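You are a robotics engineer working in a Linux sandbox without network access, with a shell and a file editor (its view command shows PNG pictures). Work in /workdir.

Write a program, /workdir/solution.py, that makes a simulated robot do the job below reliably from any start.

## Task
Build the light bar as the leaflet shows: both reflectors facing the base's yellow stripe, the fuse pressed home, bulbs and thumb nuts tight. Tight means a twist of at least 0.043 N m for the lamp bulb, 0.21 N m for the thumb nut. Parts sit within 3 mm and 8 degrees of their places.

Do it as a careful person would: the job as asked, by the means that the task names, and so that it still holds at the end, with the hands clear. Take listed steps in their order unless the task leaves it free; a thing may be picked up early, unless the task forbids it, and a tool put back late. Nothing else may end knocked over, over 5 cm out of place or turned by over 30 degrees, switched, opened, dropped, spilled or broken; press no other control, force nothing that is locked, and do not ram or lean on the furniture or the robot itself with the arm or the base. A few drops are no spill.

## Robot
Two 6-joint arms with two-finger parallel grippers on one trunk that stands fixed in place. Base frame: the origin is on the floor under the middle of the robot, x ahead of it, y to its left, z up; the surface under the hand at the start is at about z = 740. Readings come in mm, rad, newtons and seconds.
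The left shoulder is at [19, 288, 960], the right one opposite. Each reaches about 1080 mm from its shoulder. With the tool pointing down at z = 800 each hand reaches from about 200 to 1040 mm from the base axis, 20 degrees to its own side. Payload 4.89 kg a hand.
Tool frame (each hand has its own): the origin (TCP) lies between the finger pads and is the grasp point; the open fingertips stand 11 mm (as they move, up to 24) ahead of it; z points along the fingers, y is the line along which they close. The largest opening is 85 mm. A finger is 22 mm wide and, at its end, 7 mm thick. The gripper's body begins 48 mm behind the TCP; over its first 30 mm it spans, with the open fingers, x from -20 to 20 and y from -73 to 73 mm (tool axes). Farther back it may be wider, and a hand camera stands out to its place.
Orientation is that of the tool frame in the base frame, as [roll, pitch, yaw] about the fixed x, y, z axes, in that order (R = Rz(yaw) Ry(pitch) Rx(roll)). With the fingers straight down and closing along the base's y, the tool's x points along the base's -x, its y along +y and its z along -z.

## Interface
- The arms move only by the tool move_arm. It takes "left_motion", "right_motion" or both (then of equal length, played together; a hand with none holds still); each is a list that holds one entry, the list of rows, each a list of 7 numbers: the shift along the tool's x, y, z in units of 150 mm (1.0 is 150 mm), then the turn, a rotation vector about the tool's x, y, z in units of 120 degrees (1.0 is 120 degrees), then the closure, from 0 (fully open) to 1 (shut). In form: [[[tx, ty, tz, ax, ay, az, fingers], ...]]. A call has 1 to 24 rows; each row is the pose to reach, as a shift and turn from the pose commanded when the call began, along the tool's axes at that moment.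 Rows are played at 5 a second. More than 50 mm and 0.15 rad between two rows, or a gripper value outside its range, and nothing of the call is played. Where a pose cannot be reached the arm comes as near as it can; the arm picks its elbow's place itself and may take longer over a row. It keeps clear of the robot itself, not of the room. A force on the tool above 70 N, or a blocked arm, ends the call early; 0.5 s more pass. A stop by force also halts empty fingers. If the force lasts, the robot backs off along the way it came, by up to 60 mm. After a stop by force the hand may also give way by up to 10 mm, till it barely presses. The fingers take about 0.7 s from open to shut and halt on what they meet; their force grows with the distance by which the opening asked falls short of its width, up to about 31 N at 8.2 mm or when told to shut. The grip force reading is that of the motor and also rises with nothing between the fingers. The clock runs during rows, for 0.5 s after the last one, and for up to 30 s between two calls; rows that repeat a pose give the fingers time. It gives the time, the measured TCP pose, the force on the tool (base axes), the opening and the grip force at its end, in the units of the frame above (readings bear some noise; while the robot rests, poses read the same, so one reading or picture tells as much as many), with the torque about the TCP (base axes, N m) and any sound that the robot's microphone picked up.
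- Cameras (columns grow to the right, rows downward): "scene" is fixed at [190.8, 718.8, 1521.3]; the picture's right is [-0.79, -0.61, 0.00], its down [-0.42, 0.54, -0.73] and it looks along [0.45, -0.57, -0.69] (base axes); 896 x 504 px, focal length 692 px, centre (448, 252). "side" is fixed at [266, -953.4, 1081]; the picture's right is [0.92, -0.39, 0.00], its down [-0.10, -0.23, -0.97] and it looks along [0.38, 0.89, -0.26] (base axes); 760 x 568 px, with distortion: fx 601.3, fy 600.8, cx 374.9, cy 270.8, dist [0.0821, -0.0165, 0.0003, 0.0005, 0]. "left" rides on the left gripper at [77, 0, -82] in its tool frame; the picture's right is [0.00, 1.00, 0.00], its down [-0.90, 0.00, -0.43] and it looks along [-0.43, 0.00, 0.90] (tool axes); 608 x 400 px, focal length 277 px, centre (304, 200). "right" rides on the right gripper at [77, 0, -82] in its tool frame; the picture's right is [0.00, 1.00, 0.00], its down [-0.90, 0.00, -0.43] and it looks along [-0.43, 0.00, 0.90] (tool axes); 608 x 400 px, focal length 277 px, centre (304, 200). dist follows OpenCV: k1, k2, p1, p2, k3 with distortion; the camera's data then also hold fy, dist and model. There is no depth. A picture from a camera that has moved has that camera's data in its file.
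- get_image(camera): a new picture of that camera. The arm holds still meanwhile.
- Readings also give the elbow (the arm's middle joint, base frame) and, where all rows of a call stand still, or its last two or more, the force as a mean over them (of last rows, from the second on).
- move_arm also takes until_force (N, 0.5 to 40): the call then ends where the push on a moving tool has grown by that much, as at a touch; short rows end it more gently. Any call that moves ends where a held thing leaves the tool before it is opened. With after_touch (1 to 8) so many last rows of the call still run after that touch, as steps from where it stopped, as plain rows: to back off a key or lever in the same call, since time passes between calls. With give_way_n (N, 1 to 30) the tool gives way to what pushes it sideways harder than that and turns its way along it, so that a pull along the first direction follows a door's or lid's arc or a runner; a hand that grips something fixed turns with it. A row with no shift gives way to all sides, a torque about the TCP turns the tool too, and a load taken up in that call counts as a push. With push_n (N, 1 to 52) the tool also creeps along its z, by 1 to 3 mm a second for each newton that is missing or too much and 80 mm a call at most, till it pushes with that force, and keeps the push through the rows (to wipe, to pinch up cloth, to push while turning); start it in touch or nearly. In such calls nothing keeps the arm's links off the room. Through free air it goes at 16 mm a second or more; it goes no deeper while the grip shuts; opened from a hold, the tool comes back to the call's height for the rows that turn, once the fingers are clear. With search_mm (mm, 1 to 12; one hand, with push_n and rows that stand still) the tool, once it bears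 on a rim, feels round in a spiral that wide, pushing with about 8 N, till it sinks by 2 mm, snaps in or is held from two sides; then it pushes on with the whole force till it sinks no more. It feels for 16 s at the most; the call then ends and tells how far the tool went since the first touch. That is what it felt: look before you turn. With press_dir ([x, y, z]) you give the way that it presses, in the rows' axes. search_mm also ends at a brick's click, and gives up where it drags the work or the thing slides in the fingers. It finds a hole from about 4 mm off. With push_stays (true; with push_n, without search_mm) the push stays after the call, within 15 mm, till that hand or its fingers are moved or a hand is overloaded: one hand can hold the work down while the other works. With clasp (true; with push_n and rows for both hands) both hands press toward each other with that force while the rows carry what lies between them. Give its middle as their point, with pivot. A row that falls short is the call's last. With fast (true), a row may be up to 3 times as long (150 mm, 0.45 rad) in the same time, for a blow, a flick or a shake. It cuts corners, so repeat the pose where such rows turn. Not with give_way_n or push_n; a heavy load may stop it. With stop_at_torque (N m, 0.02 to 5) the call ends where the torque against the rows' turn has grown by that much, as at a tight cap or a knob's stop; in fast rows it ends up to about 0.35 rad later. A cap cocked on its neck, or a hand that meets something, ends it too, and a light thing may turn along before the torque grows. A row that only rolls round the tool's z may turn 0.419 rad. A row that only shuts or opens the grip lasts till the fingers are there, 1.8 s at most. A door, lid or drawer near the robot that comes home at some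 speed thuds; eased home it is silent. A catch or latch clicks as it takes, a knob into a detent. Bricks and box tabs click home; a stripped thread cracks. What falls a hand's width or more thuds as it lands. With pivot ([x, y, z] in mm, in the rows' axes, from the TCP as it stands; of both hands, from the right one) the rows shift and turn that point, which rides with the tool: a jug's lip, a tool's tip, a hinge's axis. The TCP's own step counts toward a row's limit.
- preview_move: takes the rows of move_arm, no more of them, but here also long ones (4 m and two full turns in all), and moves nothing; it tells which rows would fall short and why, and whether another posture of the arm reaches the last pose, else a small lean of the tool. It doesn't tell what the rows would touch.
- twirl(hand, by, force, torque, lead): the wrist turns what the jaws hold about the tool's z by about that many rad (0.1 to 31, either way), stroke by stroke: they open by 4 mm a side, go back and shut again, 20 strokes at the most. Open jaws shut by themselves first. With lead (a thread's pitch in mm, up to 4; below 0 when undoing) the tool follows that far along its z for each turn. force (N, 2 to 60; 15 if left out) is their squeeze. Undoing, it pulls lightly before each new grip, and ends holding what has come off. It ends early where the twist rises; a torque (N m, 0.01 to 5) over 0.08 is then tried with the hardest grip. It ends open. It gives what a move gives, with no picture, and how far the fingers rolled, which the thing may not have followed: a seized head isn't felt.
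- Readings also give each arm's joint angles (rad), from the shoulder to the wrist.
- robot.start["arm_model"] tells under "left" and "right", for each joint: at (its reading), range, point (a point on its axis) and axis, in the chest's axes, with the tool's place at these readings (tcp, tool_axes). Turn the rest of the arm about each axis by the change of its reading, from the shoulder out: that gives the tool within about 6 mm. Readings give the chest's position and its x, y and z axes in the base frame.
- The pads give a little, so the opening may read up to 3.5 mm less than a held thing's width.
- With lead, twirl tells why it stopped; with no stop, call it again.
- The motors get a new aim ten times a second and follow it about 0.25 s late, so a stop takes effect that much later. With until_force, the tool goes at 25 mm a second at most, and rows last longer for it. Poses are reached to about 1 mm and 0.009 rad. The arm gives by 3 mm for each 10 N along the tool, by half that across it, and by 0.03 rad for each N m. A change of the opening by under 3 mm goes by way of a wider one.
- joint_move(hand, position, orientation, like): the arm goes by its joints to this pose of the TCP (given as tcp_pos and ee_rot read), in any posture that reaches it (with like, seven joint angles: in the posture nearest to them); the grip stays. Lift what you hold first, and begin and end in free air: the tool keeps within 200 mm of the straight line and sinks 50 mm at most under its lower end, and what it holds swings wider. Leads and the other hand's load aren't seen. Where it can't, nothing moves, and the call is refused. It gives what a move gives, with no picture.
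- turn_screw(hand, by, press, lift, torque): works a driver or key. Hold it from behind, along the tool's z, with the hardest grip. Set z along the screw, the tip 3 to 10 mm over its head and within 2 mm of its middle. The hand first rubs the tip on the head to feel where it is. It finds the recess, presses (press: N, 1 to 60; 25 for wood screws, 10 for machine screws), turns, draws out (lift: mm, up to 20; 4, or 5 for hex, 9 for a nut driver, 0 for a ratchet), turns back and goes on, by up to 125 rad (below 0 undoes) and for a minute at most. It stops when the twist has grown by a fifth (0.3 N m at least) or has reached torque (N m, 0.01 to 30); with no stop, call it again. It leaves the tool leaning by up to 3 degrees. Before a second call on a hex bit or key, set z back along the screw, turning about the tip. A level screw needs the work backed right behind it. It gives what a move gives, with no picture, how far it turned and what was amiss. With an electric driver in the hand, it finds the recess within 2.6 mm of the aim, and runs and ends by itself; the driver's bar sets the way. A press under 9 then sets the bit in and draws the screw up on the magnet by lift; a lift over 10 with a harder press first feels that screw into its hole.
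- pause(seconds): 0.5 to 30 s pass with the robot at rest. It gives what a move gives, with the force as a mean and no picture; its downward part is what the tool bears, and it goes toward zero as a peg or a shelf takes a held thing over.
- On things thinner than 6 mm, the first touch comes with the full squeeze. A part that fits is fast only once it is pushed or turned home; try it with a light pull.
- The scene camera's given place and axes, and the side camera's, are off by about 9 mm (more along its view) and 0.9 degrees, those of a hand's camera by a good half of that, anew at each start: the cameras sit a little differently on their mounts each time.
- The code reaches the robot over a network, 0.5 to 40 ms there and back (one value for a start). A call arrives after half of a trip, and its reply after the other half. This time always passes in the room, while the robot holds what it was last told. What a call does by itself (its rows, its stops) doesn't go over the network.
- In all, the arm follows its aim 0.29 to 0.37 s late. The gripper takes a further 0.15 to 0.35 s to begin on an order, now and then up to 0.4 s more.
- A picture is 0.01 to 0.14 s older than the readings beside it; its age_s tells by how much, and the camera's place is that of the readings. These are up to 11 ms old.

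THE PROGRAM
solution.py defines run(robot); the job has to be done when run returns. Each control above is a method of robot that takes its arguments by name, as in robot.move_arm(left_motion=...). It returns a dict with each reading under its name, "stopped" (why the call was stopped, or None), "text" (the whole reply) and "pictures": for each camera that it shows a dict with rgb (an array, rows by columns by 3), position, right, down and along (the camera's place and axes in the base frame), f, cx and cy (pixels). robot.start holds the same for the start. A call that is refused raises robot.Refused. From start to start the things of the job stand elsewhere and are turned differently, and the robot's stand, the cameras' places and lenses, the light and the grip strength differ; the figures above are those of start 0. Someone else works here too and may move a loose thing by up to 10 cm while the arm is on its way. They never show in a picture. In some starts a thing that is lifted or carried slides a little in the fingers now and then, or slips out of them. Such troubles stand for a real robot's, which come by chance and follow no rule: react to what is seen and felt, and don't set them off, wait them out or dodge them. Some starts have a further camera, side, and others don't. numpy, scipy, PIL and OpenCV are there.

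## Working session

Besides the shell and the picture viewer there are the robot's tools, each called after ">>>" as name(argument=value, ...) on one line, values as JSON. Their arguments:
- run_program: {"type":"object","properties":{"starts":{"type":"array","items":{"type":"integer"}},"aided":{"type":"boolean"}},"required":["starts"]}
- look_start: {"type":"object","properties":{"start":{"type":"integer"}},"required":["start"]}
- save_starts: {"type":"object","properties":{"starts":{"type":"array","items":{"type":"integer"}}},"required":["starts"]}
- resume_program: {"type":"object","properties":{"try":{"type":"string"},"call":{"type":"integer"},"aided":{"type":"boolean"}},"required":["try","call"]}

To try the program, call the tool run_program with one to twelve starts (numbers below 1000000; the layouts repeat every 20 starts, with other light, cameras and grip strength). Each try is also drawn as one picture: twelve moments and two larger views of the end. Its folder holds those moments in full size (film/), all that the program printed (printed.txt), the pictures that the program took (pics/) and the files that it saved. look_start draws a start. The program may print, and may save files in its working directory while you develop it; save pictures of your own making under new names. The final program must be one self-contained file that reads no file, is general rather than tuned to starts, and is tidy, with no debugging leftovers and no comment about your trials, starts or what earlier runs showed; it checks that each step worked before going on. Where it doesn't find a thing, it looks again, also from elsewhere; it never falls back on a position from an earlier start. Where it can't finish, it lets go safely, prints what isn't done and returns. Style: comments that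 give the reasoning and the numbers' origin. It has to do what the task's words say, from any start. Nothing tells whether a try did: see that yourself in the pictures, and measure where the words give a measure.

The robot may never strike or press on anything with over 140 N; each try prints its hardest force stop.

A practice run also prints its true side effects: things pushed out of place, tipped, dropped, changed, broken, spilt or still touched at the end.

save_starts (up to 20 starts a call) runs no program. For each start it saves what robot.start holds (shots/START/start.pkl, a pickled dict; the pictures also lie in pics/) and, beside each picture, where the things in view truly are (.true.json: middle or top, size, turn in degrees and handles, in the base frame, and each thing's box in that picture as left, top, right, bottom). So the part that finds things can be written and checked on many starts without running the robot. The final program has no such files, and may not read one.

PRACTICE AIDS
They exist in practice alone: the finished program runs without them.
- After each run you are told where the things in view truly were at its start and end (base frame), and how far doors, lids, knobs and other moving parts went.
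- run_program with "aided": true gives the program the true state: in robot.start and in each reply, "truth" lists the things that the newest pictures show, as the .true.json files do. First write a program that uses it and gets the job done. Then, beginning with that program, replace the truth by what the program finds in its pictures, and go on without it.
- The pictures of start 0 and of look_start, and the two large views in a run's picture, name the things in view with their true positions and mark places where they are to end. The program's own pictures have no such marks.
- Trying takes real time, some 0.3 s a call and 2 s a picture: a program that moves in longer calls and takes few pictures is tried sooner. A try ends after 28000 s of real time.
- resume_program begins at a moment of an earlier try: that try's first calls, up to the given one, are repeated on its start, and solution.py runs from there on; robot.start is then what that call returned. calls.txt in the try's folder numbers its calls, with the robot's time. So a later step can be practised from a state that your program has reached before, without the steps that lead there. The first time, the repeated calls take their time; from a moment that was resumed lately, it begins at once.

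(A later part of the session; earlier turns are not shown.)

```bash
cd /workdir; cat src/g_arm.py src/h_world.py
```

```text
# ---------------------------------------------------------------------------
# The arms
# ---------------------------------------------------------------------------

class Trouble(Exception):
    """A step did not go as it should."""


class Arm:
    """One arm: what it can reach, where it is, and the calls that move it."""

    STEP, SWING = 45.0, 0.135  # a row may go 50 mm and 0.15 rad
    SCATTER = 0.45  # mm on each axis, by which a move misses the pose that was asked for

    def __init__(self, robot, side):
        self.robot, self.side = robot, side
        self.sign = 1 if side == "left" else -1
        model = robot.start["arm_model"][side]
        points, axes = np.array(model["point"]), np.array(model["axis"])
        self.root = points[0] @ np.array(robot.start["chest axes"]) + robot.start["chest position"]
        self.offset = (points[6] - points[0]) @ axes[1]
        self.upper, self.fore = (norm(np.cross(points[b] - points[a], axes[1])) for a, b in ((1, 3), (3, 4)))
        self.knuckle = abs((points[6] - points[4]) @ axes[5])
        self.length = abs((model["tcp"] - points[5]) @ axes[6])
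        self.roll_limit = model["range"][6][1] - 0.12
        self.mounting = Mounting()
        self.bias = EYE  # the camera's data tell the tool's pose better than the readings do
        self.closure = 0.0
        self.load, self.in_hand = None, EYE  # the thing that it holds, and that thing's pose in the tool frame
        self.held = OPEN  # the opening at which it took that thing
        self.heard = ""  # all sounds during its calls
        self.read(robot.start)
        self.aim, self.doubt = self.pose, self.SCATTER ** 2

    # The arm is built like a UR5: upper arm and forearm swing in one upright plane.

    def wrist(self, at, along):
        """The wrist's middle, the normal of the arm's plane, and the last link's direction."""
        middle = at - self.length * along
        x, y, _ = middle - self.root
        bearing = np.arctan2(y, x) - np.arcsin(np.clip(self.offset / np.hypot(x, y), -1, 1))
        normal = np.array([-np.sin(bearing), np.cos(bearing), 0])
        return middle, normal, unit(cross(along, normal))

    def roll(self, T):
        """The last joint's angle at a pose, apart from its sign."""
        ahead = self.wrist(T[:3, 3], T[:3, 2])[2]
        return np.arctan2(-ahead @ T[:3, 1], -ahead @ T[:3, 0])

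    def reaches(self, T):
        """Whether the arm gets there with its elbow still bent and its wrist off its stops."""
        middle, normal, ahead = self.wrist(T[:3, 3], T[:3, 2])
        span = middle - self.knuckle * ahead - self.offset * normal - self.root
        return (230 < norm(span) < self.upper + self.fore - 10 and abs(normal @ T[:3, 2]) < 0.9
                and abs(np.arctan2(-ahead @ T[:3, 1], -ahead @ T[:3, 0])) < self.roll_limit)

    def links(self, T):
        """Points round the wrist and the lower forearm, which are about 110 mm thick."""
        middle, normal, ahead = self.wrist(T[:3, 3], T[:3, 2])
        knuckle = middle - self.knuckle * ahead
        end = knuckle - self.offset * normal
        spine = np.array([middle, knuckle, (knuckle + end) / 2, end, end + 100 * unit(self.root - end)])
        return (spine[:, None] + 60 * np.r_[np.eye(3), -np.eye(3)]).reshape(-1, 3)

    def line(self, A, B, step=STEP):
        """Poses from A to B, a row apart. The wrist rolls the way that does not pass its stops."""
        rolls = self.roll(A), self.roll(B)

        def between(t):
            at, along = (1 - t) * A[:3, 3] + t * B[:3, 3], unit((1 - t) * A[:3, 2] + t * B[:3, 2])
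            ahead = self.wrist(at, along)[2]
            level = pose(np.array([-ahead, cross(ahead, along), along]).T, at)
            return level @ turn(z=-(1 - t) * rolls[0] - t * rolls[1])

        marks = [between(t) for t in np.linspace(0, 1, 5)]
        rows = 4 * np.max([gap(a, b) for a, b in zip(marks, marks[1:])] / np.array([step, self.SWING]))
        return [between(t) for t in np.linspace(0, 1, int(rows) + 2)[1:]]

    # Calls

    def read(self, reply):
        self.reply = reply
        self.reading = pose(Rotation.from_euler("xyz", reply[self.side + "_ee_rot"]).as_matrix(),
                            reply[self.side + "_tcp_pos"])
        self.width = reply[self.side + "_grip_width"]
        self.heard += str(reply.get("heard", ""))
        note(setattr(self, "force", np.array(reply[self.side + "_wrist_force"])))

    @property
    def pose(self):
        return self.biased(self.reading, self.bias)

    @staticmethod
    def biased(T, bias):
        return pose(bias[:3, :3] @ T[:3, :3], bias[:3, 3] + T[:3, 3])

    def call(self, name, **arguments):
        """A call after which only the readings tell what pose the robot aims at."""
        try:
            self.read(getattr(self.robot, name)(**arguments))
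        except self.robot.Refused as refusal:
            raise Trouble(f"the {self.side} arm refused a move ({refusal})") from None
        self.aim, self.doubt = self.pose, self.SCATTER ** 2
        self.mind_load()
        return self.reply

    def pause(self, seconds=0.5):
        self.read(self.robot.pause(seconds=seconds))
        self.mind_load()

    def mind_load(self):
        thing = self.load
        if thing:
            thing.pose = self.pose @ self.in_hand
            if self.width < self.held - 4:
                self.load = None
                thing.lose("has slipped out of the fingers")

    def play(self, poses, **options):
        """Move through poses, one to a row. Gives why the arm stopped early, or None."""
        for first in range(0, len(poses), 22):  # so that no row turns by over half a turn
            batch = poses[first:first + 22]
            steps = [inv(self.aim) @ T for T in batch]
            rows = [[*map(float, S[:3, 3] / 150), *map(float, rotvec(S) / deg(120)), self.closure] for S in steps]
            # Rows count from the pose last aimed at. It is not read out, so it is tracked
            # from the readings, which scatter round it.
            doubt = self.doubt + 0.01 + (0.002 * norm(steps[-1][:3, 3])) ** 2
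            stopped = self.call("move_arm", **{self.side + "_motion": [rows]}, **options)["stopped"]
            if stopped:
                return stopped
            if gap(self.pose, batch[-1])[0] < 3 and "push_n" not in options:
                self.aim[:3, 3] += (batch[-1] - self.aim)[:3, 3] * self.SCATTER ** 2 / (doubt + self.SCATTER ** 2)
                self.doubt = 1 / (1 / doubt + 1 / self.SCATTER ** 2)
        return None

    def follow(self, poses):
        """Go through free air. The arm lags after a long way, and is then sent to the last pose again."""
        stopped = self.play(poses + poses[-1:])
        if not stopped and 3 < gap(self.pose, poses[-1])[0] < 25:
            stopped = self.play(self.line(self.aim, poses[-1]))
        distance, angle = gap(self.pose, poses[-1])
        if stopped or distance > 6 or angle > 0.05:
            raise Trouble(f"the {self.side} arm did not get to its pose ({stopped or 'out of reach'})")

    def move(self, T, step=STEP):
        self.follow(self.line(self.aim, T, step))

    def feel(self, T, force=4):
        """Go slowly toward a pose. Gives whether the tool met something on the way."""
        return bool(self.play(self.line(self.aim, T, 20), until_force=force))

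    def push(self, depth, force, **options):
        """Creep straight down by up to a depth, till the tool bears a force; a force below 0 pulls up.

        Unlike a move, this adds no scatter. It goes at 2 mm a second for each newton, and a row lasts 0.2 s.
        """
        for rows in range(4 + int(max(depth, 0) / (0.36 * abs(force))), 0, -22):
            way = -np.sign(force) * self.aim[2, :3]
            self.play([self.aim] * min(rows, 22), push_n=abs(force), press_dir=way.tolist(), **options)

    def settle(self, T, within=0.4):
        """Try for a pose until the foot of what is held, or else the TCP, is that near to its place in x and y."""
        point = self.in_hand[:3, 3] * bool(self.load)
        for attempt in range(12):
            miss = apply(self.pose, point) - apply(T, point)
            askew = gap(self.pose, T)[1] > 0.008 + 0.001 * attempt
            if norm(miss[:2]) < within * 1.06 ** attempt and abs(miss[2]) < 1 and not askew:
                break
            goal = T if askew else pose(self.aim[:3, :3], apply(T, point) - self.pose[:3, :3] @ point)
            if gap(goal, self.aim)[0] < 0.6:  # the arm ignores a smaller step
                goal = at_height(goal, self.aim[2, 3] + np.copysign(0.6, (goal - self.aim)[2, 3]))
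            self.move(goal)

    def fingers(self, width):
        self.closure = float(np.clip(1 - width / OPEN, 0, 1))
        aim, doubt = self.aim, self.doubt
        self.play([aim, aim])
        self.aim, self.doubt = aim, doubt

    def look(self):
        self.pause()  # a picture is up to 0.14 s older than its camera's data
        view = View(self.robot.get_image(camera=self.side)["pictures"][self.side], self.mounting, self.width)
        before = self.pose
        self.bias = pose(view.tool[:3, :3] @ self.reading[:3, :3].T, (view.tool - self.reading)[:3, 3])
        self.aim = self.pose @ inv(before) @ self.aim
        return view


# ---------------------------------------------------------------------------
# What is known of the bench, and how the hands get about over it
# ---------------------------------------------------------------------------

class Thing:
    """A thing with its last known pose."""

    def __init__(self, kind):
        self.kind, self.pose = kind, None
        self.lost = True
        self.seated = False

    def footprint(self):
        return cv2.convexHull(np.float32(apply(self.pose, self.kind.shape.corners)[:, :2]))

    def lose(self, why):
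        """Give up the step at hand, and have the thing looked for again."""
        self.lost, self.seated = True, False
        raise Trouble(f"the {self.kind.name} {why}")


class Relief:
    """How high things stand on the bench, as a map with cells of 1 mm. Whatever is above it can rise freely."""

    LOW, SIZE = np.array([150, -900]), np.array([1150, 1800])

    def __init__(self, bodies, floor=BENCH):
        top = np.full(self.SIZE, floor, np.float32)
        for shape, T in bodies:
            points = apply(T, shape.cloud)
            np.maximum.at(top, self.cells(points), np.float32(points[:, 2]))
        self.maps = {0: cv2.morphologyEx(top, cv2.MORPH_CLOSE, np.ones((5, 5)))}

    def cells(self, points):
        return tuple(np.clip(points[:, :2] - self.LOW, 0, self.SIZE - 1).astype(int).T)

    def headroom(self, points, margin):
        """By how much some points clear all that stands within a margin of them."""
        if margin not in self.maps:
            self.maps[margin] = cv2.dilate(self.maps[0], disc(min(margin, 4)), iterations=max(1, int(margin / 4)))
        return np.min(points[:, 2] - self.maps[margin][self.cells(points)])


class Bench:
    def __init__(self):
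        self.base, self.leaflet, self.holder = Thing(BASE), Thing(LEAFLET), Thing(HOLDER)
        self.parts = [Thing(kind) for kind in PARTS for _ in range(kind.count)]
        self.things = [self.base, self.leaflet, self.holder, *self.parts]
        self.outline = None

    def bodies(self, *but):
        return [(thing.kind.shape, thing.pose) for thing in self.things if not thing.lost and thing not in but]

    def missing(self):
        """The things to be looked for, the large ones first. The job can be done without the holder."""
        lost = [thing for thing in self.things if thing.lost]
        return sorted(lost, key=lambda thing: -thing.kind.shape.radius) if lost != [self.holder] else []

    def inside(self, point):
        """How far a point lies within the bench's edges."""
        return cv2.pointPolygonTest(self.outline, (float(point[0]), float(point[1])), True)

    def beneath(self, kind, T, *but):
        """The kinds of the things over which a thing's middle is at a pose."""
        point = apply(T, kind.shape.middle)[:2].tolist()
        return {thing.kind for thing in self.things if not thing.lost and thing not in but
                and cv2.pointPolygonTest(thing.footprint(), point, False) > 0}

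    def place(self, thing, T):
        """Note where a thing has been seen. The base is loose too, and takes its parts along."""
        if thing is self.base:
            for part in self.parts:
                if part.seated:
                    part.pose = T @ inv(thing.pose) @ part.pose
        thing.pose, thing.lost = T, False


BERTH, CLEAR = 20, 15  # mm kept beside and under a travelling hand, which cuts corners


def clear_height(arm, T, cloud, relief):
    """How high the tool must be to travel at a pose; the cloud is the hand with its load."""
    return T[2, 3] + max(0.0, CLEAR - relief.headroom(np.r_[apply(T, cloud), arm.links(T)], BERTH))


class Pilot:
    """Takes the hands from place to place. One works at a time, while the other waits at its own side."""

    def __init__(self, robot, bench):
        self.bench = bench
        self.arms = [Arm(robot, "left"), Arm(robot, "right")]
        self.parked = set()

    def park(self, arm):
        if arm not in self.parked:
            self.fly(arm, tool_pose((420, arm.sign * 560, 1050)))
            self.parked.add(arm)

    def travel(self, arm, goal):
        """Go to a pose, or to as near above it as is safe at speed."""
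        self.park(self.arms[arm is self.arms[0]])
        self.parked.discard(arm)
        self.fly(arm, goal)

    def fly(self, arm, goal):
        """Go straight up, and then over things no higher than needed: what slips out should not fall far."""
        # A missing thing may stand anywhere, but none is taller than the studs.
        relief = Relief(self.bench.bodies(arm.load), BENCH + STUD_TOP * bool(self.bench.missing()))
        cloud = hand_cloud(round(np.clip(arm.width, 0, OPEN)))
        cloud = np.r_[cloud, apply(arm.in_hand, arm.load.kind.shape.points) if arm.load else hand_cloud(OPEN)]
        path = [arm.aim] + arm.line(arm.aim, goal, 30)
        for _ in range(20):
            # The arm lags by about two rows, so each height is gained that much earlier and kept that much longer.
            heights = np.pad([clear_height(arm, T, cloud, relief) for T in path], 2)
            heights = np.array([max(heights[k:k + 5]) for k in range(len(path))])
            ridge = np.minimum(np.maximum.accumulate(heights), np.maximum.accumulate(heights[::-1])[::-1])
            stations = [at_height(T, z) for T, z in zip(path, ridge)]
            beyond = [k for k, T in enumerate(stations) if not arm.reaches(T)]
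            for k in beyond:  # the higher the hand, the less far it reaches
                path[k] = shift(*5 * unit((arm.root - path[k][:3, 3])[:2])) @ path[k]
            if not beyond:
                break
        first, last = (at_height(T, clear_height(arm, T, cloud, relief)) for T in (arm.aim, goal))
        poses = list(filter(arm.reaches, arm.line(arm.aim, first, 12))) or [arm.aim]
        for station in poses[-1:] + stations + [last] * bool(arm.reaches(last)):
            poses += arm.line(poses[-1], station)
        arm.follow(poses)
```

```bash
cd /workdir; cat src/i_plan.py src/j_scout.py
```

```text
# ---------------------------------------------------------------------------
# Choosing grips
# ---------------------------------------------------------------------------

SLIGHT, WIDE, ROUND = (0, -12, 12, -24, 24), tuple(range(-50, 51, 10)), tuple(range(-170, 181, 10))

# The pads meet a part either side of a point, closing along its y turned by yaw, across a width.
# Their tips pass the point by up to a bite, and stay above the height low, under which the seat is in the way.
# Before and after, they stand open by play more. The tool may lean about the line of closing, by these degrees.
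Pinch = namedtuple("Pinch", "point yaw width bite low play leans cost", defaults=[0, 16, WIDE, 0])
Move = namedtuple("Move", "cost arm pinch start grip goal")

ACROSS = np.pi / 2
STEEP = np.cos(deg(58))  # a hand that leans farther brings its wrist too near the bench
SKEW = np.sin(deg(35))  # how far from level the fingers may close
MOUTH = 11, deg(12)  # a part that is this near to its seat has entered it
DOME_PINCHES = [Pinch((7.5, 0, 102), 0, 12, 8, 93.5, 20, WIDE), Pinch((7.5, 0, 102), ACROSS, 74, 8, 93.5, 11, WIDE, 0.8)]
PINCHES = {
    BUSH: [Pinch((0, 0, 5), 0, 32.6, 4)],
    GEAR: [Pinch((0, 0, 5), deg(yaw), 56, 4, leans=SLIGHT + (-45, 45, 135), cost=abs(yaw) / 200) for yaw in (0, -45, 45, 90)],
    MOTOR: [Pinch((0, 18.5, 12), ACROSS, 24, 6, 4.5, 12, WIDE), Pinch((0, 18.5, 15), 0, 30, 4, 10.5, 9, WIDE, 0.4)],
    BULB: [Pinch((0, 0, 32), 0, 19, 7, leans=ROUND), Pinch((0, 0, 25), 0, 19, 1, leans=(-50, -40, 40, 50))],
    REFLECTOR: [Pinch((0, 7, 51), ACROSS, 52, 9, leans=ROUND), Pinch((0, 17, 52), 0, 4.5, 7, leans=ROUND, cost=2)],
    FUSE: [Pinch((0, 0, 21), ACROSS, 29, 6, 4, 10, ROUND), Pinch((0, 0, 21), 0, 9, 6, 10, 12, ROUND),
           Pinch((0, 0, 10), ACROSS, 29, -4, 3, 10, (-50, -40, 40, 50))],
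    MIRROR: [Pinch((0, 0, 61), 0, 26, 7, leans=ROUND)],
    RED: DOME_PINCHES,
    AMBER: DOME_PINCHES,
    COVER: [Pinch((0, 0, 95), 0, 10, 6, 88, 16, WIDE), Pinch((0, 0, 95), ACROSS, 38, 6, 88, 14, WIDE, 0.8)],
    NUT: [Pinch((0, 0, 11), 0, 27.5, 5, 5, 12, ROUND)],
}


def bite_above(T, floor):
    """How far the fingertips, 22 mm wide, may go on from a pose and still clear a floor by 1.5 mm."""
    return (T[2, 3] - floor - 1.5 - 11 * abs(T[2, 0])) / -T[2, 2] if T[2, 2] < -STEEP else np.inf


@cache
def contacts(kind, pinch):
    """The points of a part that lie in the plane of either pad."""
    across = apply(inv(tool_pose(pinch.point, pinch.yaw)), kind.shape.cloud)[:, 1]
    return [kind.shape.cloud[abs(side * across - pinch.width / 2) < 1.3] for side in BOTH]


def hold(kind, pinch, grip):
    """How far a part could slide in a grip before it is off the pads."""
    sides = (apply(inv(grip), points) for points in contacts(kind, pinch))
    return min(np.minimum(11 - abs(points[:, 0]), tip_of(pinch.width) - points[:, 2]).max() for points in sides)


def strain(arm, T):
    """How awkward a tool pose is. The fingers have to point downward, and to close about level."""
    if T[2, 2] > -STEEP or abs(T[2, 1]) > SKEW or arm.sign * T[1, 3] < -320 or not arm.reaches(T):
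        return np.inf
    return 1.5 * (np.pi - tilt_of(T)) + 0.03 * arm.roll(T) ** 2 + max(0.0, -arm.sign * T[1, 3]) / 800


class Planner:
    """Finds the arm and grip with which one thing gets from a pose to another."""

    def __init__(self, pilot, thing):
        self.pilot, self.thing, self.kind = pilot, thing, thing.kind
        self.relief = Relief(pilot.bench.bodies(thing))

    def squeeze(self, arm, pinch, T, grip):
        """A cost for how near to other things the hand comes when it grips the thing at pose T."""
        tool, cloud = T @ grip, hand_cloud(round(min(OPEN, pinch.width + pinch.play)))
        points = np.r_[apply(tool, cloud), arm.links(tool)]
        body = np.r_[cloud[:, 2] < -10, np.ones(len(points) - len(cloud))]  # only the fingers may come close from above
        for margin, cost in ((8, 0.0), (4, 0.3), (1.5, 1.2)):
            if self.relief.headroom(points - np.outer(body, [0, 0, margin]), margin) > 0.3:
                laden = np.r_[cloud, apply(inv(grip), self.kind.shape.points)]
                top = max(clear_height(arm, tool, laden, self.relief), tool[2, 3] + 35)
                return cost if arm.reaches(at_height(tool, top)) else np.inf
        return np.inf

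    def picks(self, start, upright):
        """All reachable ways to grip the thing, with their cost."""
        floor = max(BENCH, self.kind.bottom(start))
        for pinch in PINCHES[self.kind]:
            for lean, flip in itertools.product((0,) if upright else pinch.leans, (0, np.pi)):
                touch = tool_pose(pinch.point, pinch.yaw, deg(lean)) @ turn(z=flip)
                for T in twins(self.kind, start, 24):
                    if (T @ touch)[2, 2] > -STEEP or abs((T @ touch)[2, 1]) > SKEW:
                        continue
                    bite = min(pinch.bite, bite_above(T @ touch, floor), bite_above(touch, pinch.low))
                    grip = touch @ shift(z=round(bite, 1) - tip_of(pinch.width))
                    depth = hold(self.kind, pinch, grip)
                    blind = 0.5 * (self.kind is REFLECTOR and flip > 0)  # from behind, its shell hides its foot
                    cost = pinch.cost + blind + 0.1 * max(0.0, 10 - depth) ** 2
                    if depth > 3:
                        yield from (Move(cost + strain(arm, T @ grip), arm, pinch, T, grip, None) for arm in self.pilot.arms)

    def ending(self, move, goal):
        """The cost of the best way to set the thing down at a goal with a move's grip, and its pose there."""
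        best = np.inf, goal
        options = [(strain(move.arm, T @ move.grip), T) for T in twins(self.kind, goal)]
        for cost, T in sorted(options, key=lambda option: option[0]):
            if cost < best[0] and (cost := cost + self.squeeze(move.arm, move.pinch, T, move.grip)) < best[0]:
                best = cost, T
        return best

    def direct(self, start, goal, upright=False, limit=np.inf):
        """The best single move, or None. With upright, the tool must lie along the thing's axis."""
        best, endings = None, {}
        for move in sorted(self.picks(start, upright), key=lambda move: move.cost):
            if move.cost >= limit:
                break
            key = move.arm, move.grip.tobytes()
            if key not in endings:
                endings[key] = self.ending(move, goal)
            cost = move.cost + endings[key][0]
            if cost < limit and (cost := cost + self.squeeze(move.arm, move.pinch, move.start, move.grip)) < limit:
                best, limit = move._replace(cost=cost, goal=endings[key][1]), cost
        return best

    def spots(self, near):
        """A few free places on the bench, the roomy ones near a point first."""
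        bench, size = self.pilot.bench, self.kind.shape.radius
        room = cv2.distanceTransform(np.uint8(self.relief.maps[0] < BENCH + 1), cv2.DIST_L2, 5)
        grid = np.mgrid[380:900:15, -600:601:15].reshape(2, -1).T
        room = np.minimum(room[self.relief.cells(grid)], [2 * bench.inside(point) - 50 for point in grid]) - size
        spots = []
        for k in np.argsort(norm(grid - near, axis=1) / 6 - np.minimum(room, 50)):
            if room[k] > 12 and bench.inside(grid[k]) > size and all(norm(grid[k] - spot) > 70 for spot in spots):
                spots.append(grid[k])
        return spots[:10]

    def halts(self, near, rest, use_holder=False):
        """Groups of poses in which the thing can be set down, to be gripped anew or by the other hand."""
        holder = self.pilot.bench.holder
        if use_holder and self.kind in STANDS and not holder.lost:
            stands = (holder.pose @ stand for stand in STANDS[self.kind])
            yield [T for T in stands if self.relief.headroom(T[None, :3, 3], 8) > -11]  # if empty: they are 10 mm deep
        for spot in self.spots(near):
            yield [shift(*spot, BENCH) @ turn(z=deg(yaw)) @ rest
                   for yaw in range(0, 360 if tilt_of(rest) > 0.1 else 360 // (self.kind.fold or 8), 45)]

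    def refuge(self, move):
        """What becomes of a move that cannot be finished: one that sets the thing down nearby, or where it was."""
        for halts in self.halts(move.arm.pose[:2, 3] * [0.8, 1], self.kind.steady[0], self.kind is BULB):
            cost, goal = min((self.ending(move, halt) for halt in halts), key=lambda way: way[0], default=(np.inf, None))
            if cost < np.inf and not self.pilot.bench.missing():
                return move._replace(goal=goal)
        return move._replace(goal=move.start)

    def aside(self, start, near):
        """A move to some free place, from which a thing that has fallen badly can be turned further; or None."""
        for rest in self.kind.steady:
            for halts in self.halts(near, rest):
                if moves := list(filter(None, (self.direct(start, halt) for halt in halts))):
                    return min(moves, key=lambda move: move.cost)
        return None

    def next_move(self, goal, upright):
        """The move to the goal, or else the first of several."""
        start, near = self.thing.pose, goal[:2, 3] * [0.8, 0.5]
        # What has fallen onto the base is put on the bench first, so that the work can be looked over.
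        fallen = BASE in self.pilot.bench.beneath(self.kind, start) and not alike(self.kind, start, goal, *MOUTH)
        best = None if fallen else self.direct(start, goal, upright)
        limit = best.cost - 2.5 if best else np.inf  # what the risks of another grip are worth
        for halts in self.halts(near, self.kind.steady[0], tilt_of(start) > deg(30)) if limit > 1 else ():
            for halt in halts:
                first = self.direct(start, halt, limit=limit)
                second = first and self.direct(halt, goal, upright, limit - first.cost)
                if second:
                    best, limit = first, first.cost + second.cost
            if limit < 3.5:
                break
        best = best or self.aside(start, near)
        if not best:
            self.thing.lose("lies where neither hand can take it")
        return best


# ---------------------------------------------------------------------------
# Looking round
# ---------------------------------------------------------------------------

SURE, LIKELY = 0.42, 0.27  # matches above which a thing is there, and is worth a closer look


class Scout:
    """Finds the things with the hand cameras, which are far more exact than the fixed ones once calibrated."""

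    HEIGHT = 1020  # for the tool while the bench is unknown: its tips then clear the leaflet, the tallest thing

    def __init__(self, pilot):
        self.pilot, self.bench = pilot, pilot.bench

    def picture(self, arm, T):
        self.pilot.travel(arm, T)
        if arm.closure and not arm.load:
            arm.fingers(OPEN)
        return arm.look()

    def gaze(self, arm, point, yaw, distance, lean=0.0):
        """The views, one or none, that an arm can get of a point with its camera on a given side."""
        T = tool_pose((0, 0, 0), yaw, lean)
        T = shift(*point - apply(T @ MOUNT, [0, 0, distance])) @ T
        x, y = unit((arm.root - point)[:2])
        for angle in deg(np.arange(0, 44, 4)):  # far points are looked at aslant
            U = about(point, turn(-angle * y, angle * x)) @ T
            if arm.reaches(U):
                return [self.picture(arm, U)]
        return []

    def end_view(self, arm, dome):
        """A view of the nearer end of a dome, which tells whether that is the closed one."""
        end = max(dome.pose, dome.pose @ HALF, key=lambda T: T[:3, 0] @ (arm.root - T[:3, 3]))
        return self.gaze(arm, apply(end, [60, 0, 45]), yaw_of(end) + np.pi, 270, deg(10))

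    def overview(self, arm, offset=(0, 0)):
        """Pictures of one half of the bench. Every place shows in several, in case something hides it."""
        views = []
        for x, y, yaw in ((-130, 90, 0), (-130, 330, 0), (-10, 430, 0), (-10, 220, 0),
                          (110, 220, 0), (130, 400, 0), (90, 400, -90), (-90, 330, -90)):
            x, y = self.bench.base.pose[:2, 3] + [x, arm.sign * y] + offset
            poses = (tool_pose((x - back, y, self.HEIGHT), arm.sign * deg(yaw), deg(-10 if yaw else back / 8 - 10))
                     for back in range(0, 300, 10))
            views += [self.picture(arm, T) for T in itertools.islice(filter(arm.reaches, poses), 1)]
        return views

    def close_ups(self, point, yaws=(0, -80, 80), distance=250):
        arm = min(self.pilot.arms, key=lambda arm: norm(arm.root - point) + 150 * (arm in self.pilot.parked))
        return [view for yaw in yaws for view in self.gaze(arm, point, deg(yaw), distance, deg(-10))]

    def spot_base(self, views):
        """The base's rough pose, or None. Only the white socket tells one end from the other."""
        chart, socket = Chart(views, (350, -600), (1250, 600), 4), Shape(BASE_OUTLINE.solids[1:])
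        poses = [fit(BASE_OUTLINE, T, views, reaches=(10, 6, 4, 3)) for T in chart.guesses(BASE, [0], 3)]
        poses = [T for T in poses if edge_match(BASE_OUTLINE, T, views) > 0.25]
        best = max(poses, key=lambda T: colour_match(socket, T, views), default=None)
        return best if poses and colour_match(socket, best, views) > 0.2 else None

    def find_base(self, arm):
        for x, y in ((690, 40), (600, 160), (720, -100), (740, 200)):
            base = self.spot_base([self.picture(arm, tool_pose((x, arm.sign * y, self.HEIGHT + 20), 0, deg(-8)))])
            if base is not None:
                return base
        raise Trouble("the base is not to be seen")

    def calibrate(self, arm):
        """Calibrate a camera on the base. Gives the pictures, which also cover that arm's half of the bench."""
        base = self.bench.base
        for _ in range(3):
            if base.lost:
                self.bench.place(base, self.find_base(arm))
            views = self.overview(arm)
            point = base.pose[:3, 3] + [0, arm.sign * 75, FLOOR]
            for yaw, lean in ((-130, -10), (-75, 0), (0, 15), (0, -15), (90, 0), (165, -10)):
                views += self.gaze(arm, point, -arm.sign * deg(yaw), 260, deg(lean))
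            self.bench.place(base, fit_mounting(views, base.pose))
            note("calibrated", arm.side, arm.mounting.offset[:3, 3], rotvec(arm.mounting.offset) * 1000, edge_match(BASE.shape, base.pose, views))
            if edge_match(BASE.shape, base.pose, views) > 0.55:  # about 0.75, unless the base was moved meanwhile
                return views
            base.lost, arm.mounting = True, Mounting()
        raise Trouble(f"the {arm.side} camera could not be calibrated")

    def survey(self):
        """Find everything on the bench."""
        bench = self.bench
        views = [view for arm in self.pilot.arms for view in self.calibrate(arm)]
        middle = bench.base.pose[:2, 3]
        chart = Chart(views, middle - [400, 800], middle + [500, 800], 4)
        bench.outline = chart.outline()
        self.identify([bench.leaflet], chart)
        if bench.leaflet.lost:
            raise Trouble("the leaflet is not to be seen")
        self.search(views)

    def watch(self, view):
        """Notice it if a loose part is not in a picture that ought to show it well: a hand could run into it."""
        for part in self.bench.parts:
            if not (part.seated or part.lost):
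                sight = part.kind.shape, part.pose, [view], self.bench.bodies(part)
                if edge_span(*sight) > 80 and edge_match(*sight) < 0.1:
                    part.lose("has been moved")

    def vacant(self, kind, T):
        """Whether a thing can lie there: on the bench or on the base, and not in another thing."""
        under = self.bench.beneath(kind, T)
        if BASE in under:
            return kind not in under and kind.bottom(T) > BENCH + FLOOR - 5
        if under:  # only what is small lies on top of other things
            return kind.shape.radius < 30 and not under & {kind, LEAFLET} and kind.bottom(T) > BENCH + 2 - 5 * (kind is FUSE)
        return kind.bottom(T) < BENCH + 8 and self.bench.inside(T[:3, 3]) > 5

    def judge(self, kind, T, views, loose):
        others = self.bench.bodies()
        views = best_views(kind.shape, T, views, others, 12 if kind.shape.radius > 100 else 5)
        return refine(kind, T, views, others, max(3.0, kind.shape.radius / 9), loose)

    def identify(self, things, chart, any_way=False):
        """Find things on a chart. With any_way they may have fallen, as the fuse always has.
        Doubtful finds get a closer look."""
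        doubts = []
        for kind in dict.fromkeys(thing.kind for thing in things):
            wanted = [thing for thing in things if thing.kind is kind]
            loose = kind is FUSE or (any_way and kind in PARTS)
            guesses = chart.guesses(kind, [0], 3 * len(wanted) + 2, self.vacant)
            if loose:
                guesses += chart.guesses(kind, range(1, len(kind.rests)), 6, self.vacant)
            if loose and any_way:
                guesses += [thing.pose for thing in wanted if thing.pose is not None]
                for ground in (FLOOR, ROOF) if kind in (COVER, NUT) else (FLOOR,):
                    guesses += chart.guesses(kind, range(len(kind.rests)), 4, self.vacant, ground)
            finds = sorted((self.judge(kind, T, chart.views, loose) for T in guesses), key=lambda find: -find[1])
            note("finds", kind.name, [(T[:3, 3].round().tolist(), round(np.degrees(tilt_of(T))), round(float(m), 2)) for T, m in finds[:5]])
            for T, merit in finds:
                if wanted and merit > SURE and self.vacant(kind, T):
                    self.bench.place(wanted.pop(), T)
                elif wanted and merit > LIKELY:
                    doubts.append((wanted, kind, T, loose))
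        for wanted, kind, T, loose in doubts:
            if wanted and kind is not LEAFLET and self.vacant(kind, T):
                T, merit = self.judge(kind, T, self.close_ups(apply(T, kind.shape.middle)), loose)
                note("doubt", kind.name, T[:3, 3], merit)
                if merit > (SURE + LIKELY) / 2 and self.vacant(kind, T):
                    self.bench.place(wanted.pop(), T)

    def search(self, views=()):
        """Look for all that is missing: round its last place, and then over the whole bench, from new places each time."""
        bench = self.bench
        for thing in bench.missing():
            if thing.lost and thing.pose is not None:
                point = np.r_[thing.pose[:2, 3], BENCH]
                chart = Chart(self.close_ups(point, (-150, -75, 0, 75, 150), 300), point[:2] - 220, point[:2] + 220)
                self.identify(bench.missing(), chart, True)
        for offset in ((0, 0), (-60, 50), (40, -70)):
            if bench.missing():
                fresh = views or [view for arm in self.pilot.arms for view in self.overview(arm, offset)]
                self.identify(bench.missing(), Chart(fresh, bench.outline.min(0), bench.outline.max(0)), not views)
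                views = ()
```

```bash
cd /workdir; cat src/k_handler.py src/l_fitter.py
```

```text
# ---------------------------------------------------------------------------
# Taking things, and putting them in their seats
# ---------------------------------------------------------------------------

class Seat:
    """A part's place on the base, or on the holder.

    Its gates are the heights above it at which the part enters a close fit,
    and proud is how far above it the part comes to rest before it is fastened.
    """

    def __init__(self, host, kind, place, gates, proud=0.0):
        self.host, self.kind, self.place, self.gates, self.proud = host, kind, place, gates, proud
        self.thing = None

    @property
    def pose(self):
        return self.host.pose @ self.place

    @property
    def done(self):
        return bool(self.thing and self.thing.seated)

    def holds(self, thing):
        """Whether a thing is seen to sit here, with some margin to the job's 3 mm and 8 degrees."""
        return not thing.lost and alike(self.kind, thing.pose, self.pose, 2.6, deg(5))


STUDS = Shape([lathe([(2.9, ROOF), (2.9, STUD_TOP - 2), (2, STUD_TOP)], "steel", 12, at=shift(y=side * STUD_Y))
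               for side in BOTH], 0.7)


class Handler:
    def __init__(self, pilot, scout):
        self.pilot, self.scout, self.bench = pilot, scout, pilot.bench

    def sight(self, thing, views, leeway=6.0, least=LIKELY):
        """Measure a thing anew. Gives whether it is still about where it was."""
        T, merit = refine(thing.kind, thing.pose, views, self.bench.bodies(thing), leeway)
        note("sight", thing.kind.name, (T - thing.pose)[:3, 3], np.degrees(yaw_of(T @ inv(thing.pose))).round(2), round(merit, 2))
        if merit > least:
            self.bench.place(thing, T)
        return merit > least

    def locate(self, seat, views):
        """Measure anew what a seat belongs to. Under the domes, little but the studs shows of the base."""
        host = seat.host
        if seat.kind in (COVER, NUT):
            others = self.bench.bodies(host)
            T = fit(STUDS, host.pose, views, (0.3, 0.3, 1e-3, 1e-5, 1e-5, 0.002), others=others)
            note("studs", (T - host.pose)[:3, 3], np.degrees(yaw_of(T @ inv(host.pose))).round(2), round(edge_match(STUDS, T, views, others), 2))
            if edge_match(STUDS, T, views, others) > LIKELY:
                self.bench.place(host, T)
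        elif not self.sight(host, views, least=SURE) and seat.kind not in DOMES:
            host.lose("is not where it was")

    # Taking

    def approach(self, thing, goal, upright, least):
        """Bring a hand over a thing, and plan its move from what that hand's camera sees."""
        move = Planner(self.pilot, thing).next_move(goal, upright)
        for _ in range(4):
            views = self.scout.end_view(move.arm, thing) if thing.kind in DOMES else []
            views.append(self.scout.picture(move.arm, shift(z=50) @ move.start @ move.grip))
            if not self.sight(thing, views, least=least):
                thing.lose("is not where it was")
            self.scout.watch(views[-1])
            seen, move = move, Planner(self.pilot, thing).next_move(goal, upright)
            if move.arm is seen.arm:
                break
        note("move", move.arm.side, round(move.cost, 2), move.pinch.width, np.degrees(np.pi - tilt_of(move.start @ move.grip)).round(), np.degrees(np.pi - tilt_of(move.goal @ move.grip)).round(), move.goal[:3, 3])
        return move

    def take(self, thing, move):
        arm, pinch, tool = move.arm, move.pinch, move.start @ move.grip
        arm.fingers(pinch.width + pinch.play)
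        self.pilot.travel(arm, tool)
        if arm.feel(tool) and gap(arm.pose, tool)[0] > 2.5:
            thing.lose("could not be reached: the fingers met something")
        arm.settle(tool, 0.8)
        miss = inv(arm.pose) @ tool
        arm.fingers(pinch.width - 6 if thing.kind is BULB else 0)  # glass gets three quarters of the full squeeze
        note("gripped", arm.width, pinch.width)
        if abs(arm.width - pinch.width) > 3.5:
            thing.lose("is not between the fingers")
        # The pads centre the part and square it up.
        arm.in_hand = shift(miss[0, 3], 0, miss[2, 3]) @ turn(y=rotvec(miss)[1]) @ inv(move.grip)
        arm.load, arm.held = thing, arm.width

    def measure(self, move):
        """See how the part lies in the hand. Gives the picture, and how well it shows the part."""
        arm, thing = move.arm, move.arm.load
        view = arm.look()
        T, merit = refine_held(thing.kind, view.tool @ arm.in_hand, view, self.bench.bodies(thing), move.pinch.point)
        if merit > LIKELY:
            thing.pose, arm.in_hand = T, inv(view.tool) @ T
        return view, merit

    # Putting down

    def let_go(self, move):
        arm = move.arm
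        arm.load = None
        arm.fingers(move.pinch.width + move.pinch.play)
        self.pilot.travel(arm, shift(z=45) @ arm.aim)

    def set_down(self, move):
        """Leave the held thing on the bench or in the holder, at the move's goal."""
        arm, thing, holder = move.arm, move.arm.load, self.bench.holder
        places = [place for place in STANDS.get(thing.kind, ()) if not holder.lost and gap(holder.pose @ place, move.goal)[0] < 1]
        if places:
            self.insert(move, Seat(holder, thing.kind, places[0], [10]))
        else:
            self.pilot.travel(arm, move.goal @ inv(arm.in_hand))
            self.measure(move)
            if not arm.feel(shift(z=4) @ move.goal @ inv(arm.in_hand), 3):
                arm.push(7, 3)
        self.let_go(move)
        thing.pose = move.goal
        thing.lost = not self.sight(thing, [arm.look()])

    def recover(self, move):
        """After trouble, get the hand empty and into free air."""
        arm = move.arm
        with suppress(Trouble):
            arm.pause(1.0)  # if the part has gone, the fingers shut meanwhile
            if arm.load:
                return self.set_down(Planner(self.pilot, arm.load).refuge(move))
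        with suppress(Trouble):
            if arm.load:  # as a last resort, it is lowered onto whatever is below
                arm.load.lost = True
                arm.feel(at_height(arm.aim, BENCH), 3)
        with suppress(Trouble):
            self.let_go(move)

    # Inserting

    def seat_pose(self, arm, seat):
        """The tool's pose with the held part on its seat, turned no more than needed."""
        T = seat.pose
        if seat.kind is REFLECTOR:  # it has to fit both the post and the pins of the gear, which has some play
            gear = self.gear_under(seat).pose
            T = shift(*(gear - T)[:2, 3] * 0.7) @ T @ turn(z=wrap(yaw_of(gear) - yaw_of(T), np.pi))
        spin = yaw_of(inv(T) @ arm.pose @ arm.in_hand)
        if seat.kind.fold:
            spin -= wrap(spin, 2 * np.pi / seat.kind.fold)
        return T @ turn(z=spin) @ inv(arm.in_hand)

    def gear_under(self, seat):
        return min((part for part in self.bench.parts if part.kind is GEAR), key=lambda gear: gap(gear.pose, seat.pose)[0])

    def height(self, arm, seat):
        return (arm.pose @ arm.in_hand - seat.pose)[2, 3]

    def line_up(self, move, seat):
        """One picture tells both how the part lies in the hand and where its seat is, so the camera's errors cancel."""
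        view, merit = self.measure(move)
        if merit < LIKELY / 2:  # over the black base, the mirror hardly shows
            raise Trouble(f"the {seat.kind.name} has shifted in the fingers")
        self.locate(seat, [view])
        return view

    def lower(self, move, seat):
        """Thread the part through the seat's gates. Gives whether it went all the way."""
        arm = move.arm
        for gate in seat.gates:
            if arm.feel(shift(z=gate + 3) @ self.seat_pose(arm, seat)):
                note("early touch", self.height(arm, seat))
                return False
            self.line_up(move, seat)
            arm.settle(shift(z=gate + 3) @ self.seat_pose(arm, seat))
        note("before push", (arm.pose @ arm.in_hand - seat.pose)[:3, 3])
        for options in ({}, {"search_mm": 3}, {}):  # the base is loose, so the push stays light
            arm.push(0 if options else self.height(arm, seat), 5, **options)
            note("pushed", options, (arm.pose @ arm.in_hand - seat.pose)[:3, 3], arm.force)
            if self.height(arm, seat) < seat.proud + 2.2:  # the lowest ledge that a part can catch on is 4 mm high
                return True
        return False

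    def insert(self, move, seat):
        arm = move.arm
        for _ in range(2):
            # From 30 mm above the first gate, the camera sees the seat past the part.
            self.pilot.travel(arm, shift(z=seat.gates[0] + 30) @ move.goal @ inv(arm.in_hand))
            view = self.line_up(move, seat)
            if seat.kind is REFLECTOR:
                self.sight(self.gear_under(seat), [view], 0)
            above = at_height(self.seat_pose(arm, seat), arm.aim[2, 3] - 5)
            if gap(above, arm.aim)[0] > 5.5 and arm.reaches(above):
                arm.move(above)
            if self.lower(move, seat):
                return
        raise Trouble(f"the {seat.kind.name} does not go into its place")


# ---------------------------------------------------------------------------
# The assembly
# ---------------------------------------------------------------------------

def leaflet_steps(base):
    """The seats in the leaflet's order; those of one step may be filled either way round."""
    def on_posts(kind, z, *tops, proud=0.0):
        gates = [top - z for top in (*tops, POST_TOP)]
        return [Seat(base, kind, shift(side * POST_X, 0, z), gates, proud) for side in BOTH]

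    return [
        on_posts(BUSH, FLOOR),
        on_posts(GEAR, FLOOR + 10),
        [Seat(base, MOTOR, shift(side * CRADLE_X, CRADLE_Y - 18.5, 19.5), [5]) for side in BOTH],
        on_posts(BULB, 37, proud=5.5),
        on_posts(REFLECTOR, FLOOR + 20, 85),
        [Seat(base, FUSE, SOCKET @ shift(z=FLOOR), [10], 6.5)],
        [Seat(base, MIRROR, DIAGONAL @ shift(z=FLOOR), [12])],
        [Seat(base, RED, HALF @ shift(96.5, 0, FLOOR), [10])],
        [Seat(base, AMBER, shift(96.5, 0, FLOOR), [10])],
        [Seat(base, COVER, shift(z=22.5), [87, 18])],
        [Seat(base, NUT, shift(0, side * STUD_Y, 111), [14], 6.0) for side in BOTH],
    ]


# The torques are about half as much again as the job asks for.
Thread = namedtuple("Thread", "lead torque")
THREADS = {BULB: Thread(3.0, 0.07), NUT: Thread(1.0, 0.3)}


class Fitter:
    ATTEMPTS = 8  # grips for one seat

    def __init__(self, robot):
        self.bench = Bench()
        self.pilot = Pilot(robot, self.bench)
        self.scout = Scout(self.pilot)
        self.handler = Handler(self.pilot, self.scout)
        self.steps = leaflet_steps(self.bench.base)

    # Fastening

    @staticmethod
    def twirl(arm, thread, way, angle):
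        """Twirl a part down its thread, or with way -1 up it, by up to an angle. Gives how far, and what stopped it."""
        rolled, stopped = 0.0, None
        while not stopped and rolled < angle:
            reply = arm.call("twirl", hand=arm.side, by=25 * way, force=12, lead=thread.lead * way,
                             torque=thread.torque * (1 if way > 0 else 2))
            rolled += max(1.0, abs(reply["fingers rolled"]))
            stopped = reply["stopped"]
        return rolled, stopped or ""

    def screw(self, arm, seat):
        """Twirl the held part down till the twist shows it tight. One that binds early is cocked."""
        thread, thing, arm.load = THREADS[seat.kind], arm.load, None
        length = 2 * np.pi * seat.proud / thread.lead
        rolled, stopped = self.twirl(arm, thread, 1, length + 20)
        note("twirl", stopped, rolled, self.handler.height(arm, seat))
        note(after_screw(self, arm, seat, thing))
        if "torque asked for" not in stopped or rolled < 0.7 * length:
            thing.lose("did not run down its thread")

    def unscrew(self, arm, seat):
        """Take a part off a thread on which it did not get tight."""
        thread, thing, arm.load = THREADS[seat.kind], arm.load, None
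        self.twirl(arm, thread, -1, 2 * np.pi * seat.proud / thread.lead + 8)
        arm.fingers(arm.held - 6)
        arm.load = thing
        if arm.feel(shift(z=10) @ arm.aim, 3):  # a harder pull would lift the base
            arm.load = None
            thing.lose("is stuck on its thread")

    def press(self, arm, seat):
        """Press the held fuse till it snaps in, which takes about 15 N, and try it with a light pull."""
        for force in (10, 16, 22, 28, 34):
            if force < 25 or not self.snapped():
                arm.push(2, force)
                note("press", force, self.handler.height(arm, seat), arm.force)
        arm.push(2, 3)
        height = self.handler.height(arm, seat)
        arm.push(2, -2)
        if not self.snapped() or self.handler.height(arm, seat) > height + 1.5:
            raise Trouble("the fuse did not snap in")
        arm.push(2, 3)

    def snapped(self):
        return any("snap" in arm.heard for arm in self.pilot.arms)

    # One seat

    def confirm(self, seat, views):
        thing = seat.thing
        thing.pose = min(twins(thing.kind, seat.pose), key=lambda T: gap(T, thing.pose)[1])
        seen = self.handler.sight(thing, views, 3)
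        note("SEATED" if not thing.seated else "CHECKED", seat.kind.name, seen, (inv(seat.pose) @ thing.pose)[:3, 3], np.degrees(yaw_of(inv(seat.pose) @ thing.pose)).round(1))
        if not (seen and seat.holds(thing)):
            thing.lose("does not seem to sit in its place")
        thing.seated = True

    def inspect(self, point):
        """Look the work over round a point: a part that only lies in its seat may have been knocked."""
        views = self.scout.close_ups(point)
        self.handler.sight(self.bench.base, views)
        for seat in self.seats:
            if (seat.done and seat.kind in (MOTOR, REFLECTOR, MIRROR, *DOMES, COVER)
                    and edge_span(seat.kind.shape, seat.thing.pose, views, self.bench.bodies(seat.thing)) > 250):
                self.confirm(seat, views)

    def install(self, move, seat):
        arm, thing = move.arm, move.arm.load
        entered = alike(seat.kind, move.start, seat.pose, *MOUTH)  # on an earlier attempt
        if entered and seat.kind in THREADS:
            self.unscrew(arm, seat)
        if not (entered and seat.kind is FUSE):
            self.handler.insert(move, seat)
        if seat.kind in THREADS:
            self.screw(arm, seat)
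        elif seat.kind is FUSE:
            self.press(arm, seat)
        elif seat.kind is REFLECTOR and abs(angle := yaw_of(seat.pose @ inv(thing.pose))) > deg(2):
            arm.move(about(seat.pose[:3, 3], turn(z=angle)) @ arm.aim)  # its gear turns along
        seat.thing = thing
        self.handler.let_go(move)
        views = [arm.look()]
        self.handler.locate(seat, views)
        self.confirm(seat, views)

    def choose(self, seat):
        """The loose part for a seat; of two, the one on the seat's side."""
        things = [part for part in self.bench.parts if part.kind is seat.kind and not (part.seated or part.lost)]
        if not things or seat.host.lost:
            raise LookupError(f"the {(seat.host if things else seat).kind.name} is nowhere to be seen")
        return max(things, key=lambda thing: (BASE in self.bench.beneath(thing.kind, thing.pose),
                                              thing.pose[1, 3] * (seat.pose - seat.host.pose)[1, 3]))

    def advance(self, seat):
        """Grip a part once, and put it into its seat or on its way there."""
        seat.thing, thing = None, self.choose(seat)
        if seat.kind in (*DOMES, COVER):
            self.inspect(seat.pose[:3, 3])
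        if seat.kind in (*DOMES, COVER, NUT):  # held, these hide their seats, so the same camera measures the base first
            arm = Planner(self.pilot, thing).next_move(seat.pose, seat.kind in THREADS).arm
            self.handler.locate(seat, self.scout.gaze(arm, seat.pose[:3, 3], 0, 170 if seat.kind is NUT else 250))
        move = self.handler.approach(thing, seat.pose, seat.kind in THREADS, LIKELY if seat.attempts > 1 else 0.35)
        try:
            self.handler.take(thing, move)
            if alike(seat.kind, move.goal, seat.pose, 1, 0.1):
                self.install(move, seat)
            else:
                self.handler.set_down(move)
        except Trouble:
            self.handler.recover(move)
            raise

    # The whole job

    def next_seat(self):
        """The first seat still to be filled, or None. Of two, the hand that is over the bench does its own first."""
        for seat in self.seats:
            if seat.thing and not seat.done:  # it has been in doubt
                seat.thing.seated = seat.holds(seat.thing)
        side = -sum(arm.sign for arm in self.pilot.parked)
        order = (seat for step in self.steps for seat in sorted(step, key=lambda seat: -side * seat.pose[1, 3]))
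        return min((seat for seat in order if not seat.done), default=None,
                   key=lambda seat: (seat.step, not seat.attempts))

    def build(self):
        """Fill the seats one after another, whatever slips or is moved meanwhile."""
        self.scout.survey()
        for _ in range(self.ATTEMPTS * len(self.seats)):
            try:
                self.scout.search()
                seat = self.next_seat()
                if not seat:
                    for x in (-170, 0, 170):
                        self.inspect(apply(self.bench.base.pose, [x, 0, 60]))
                    return
                note(checkpoint(self))
                note("=====", seat.kind.name, seat.attempts)
                seat.attempts += 1
                if seat.attempts > self.ATTEMPTS:
                    raise LookupError(f"no way was found to fit the {seat.kind.name}")
                self.advance(seat)
            except Trouble as trouble:
                print(f"Trying again: {trouble}.")
        raise Trouble("the work could not be confirmed")

    def finish(self):
        note(checkpoint(self))
        for arm in self.pilot.arms:
            with suppress(Trouble):
                self.pilot.park(arm)
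        undone = [seat.kind.name for step in self.steps for seat in step if not seat.done]
        print(f"Not fitted: {', '.join(undone)}." if undone else "The light bar is built.")


def run(robot):
    fitter = Fitter(robot)
    try:
        fitter.build()
    except (Trouble, LookupError) as trouble:
        print(f"Stopping: {trouble}.")
    fitter.finish()
```

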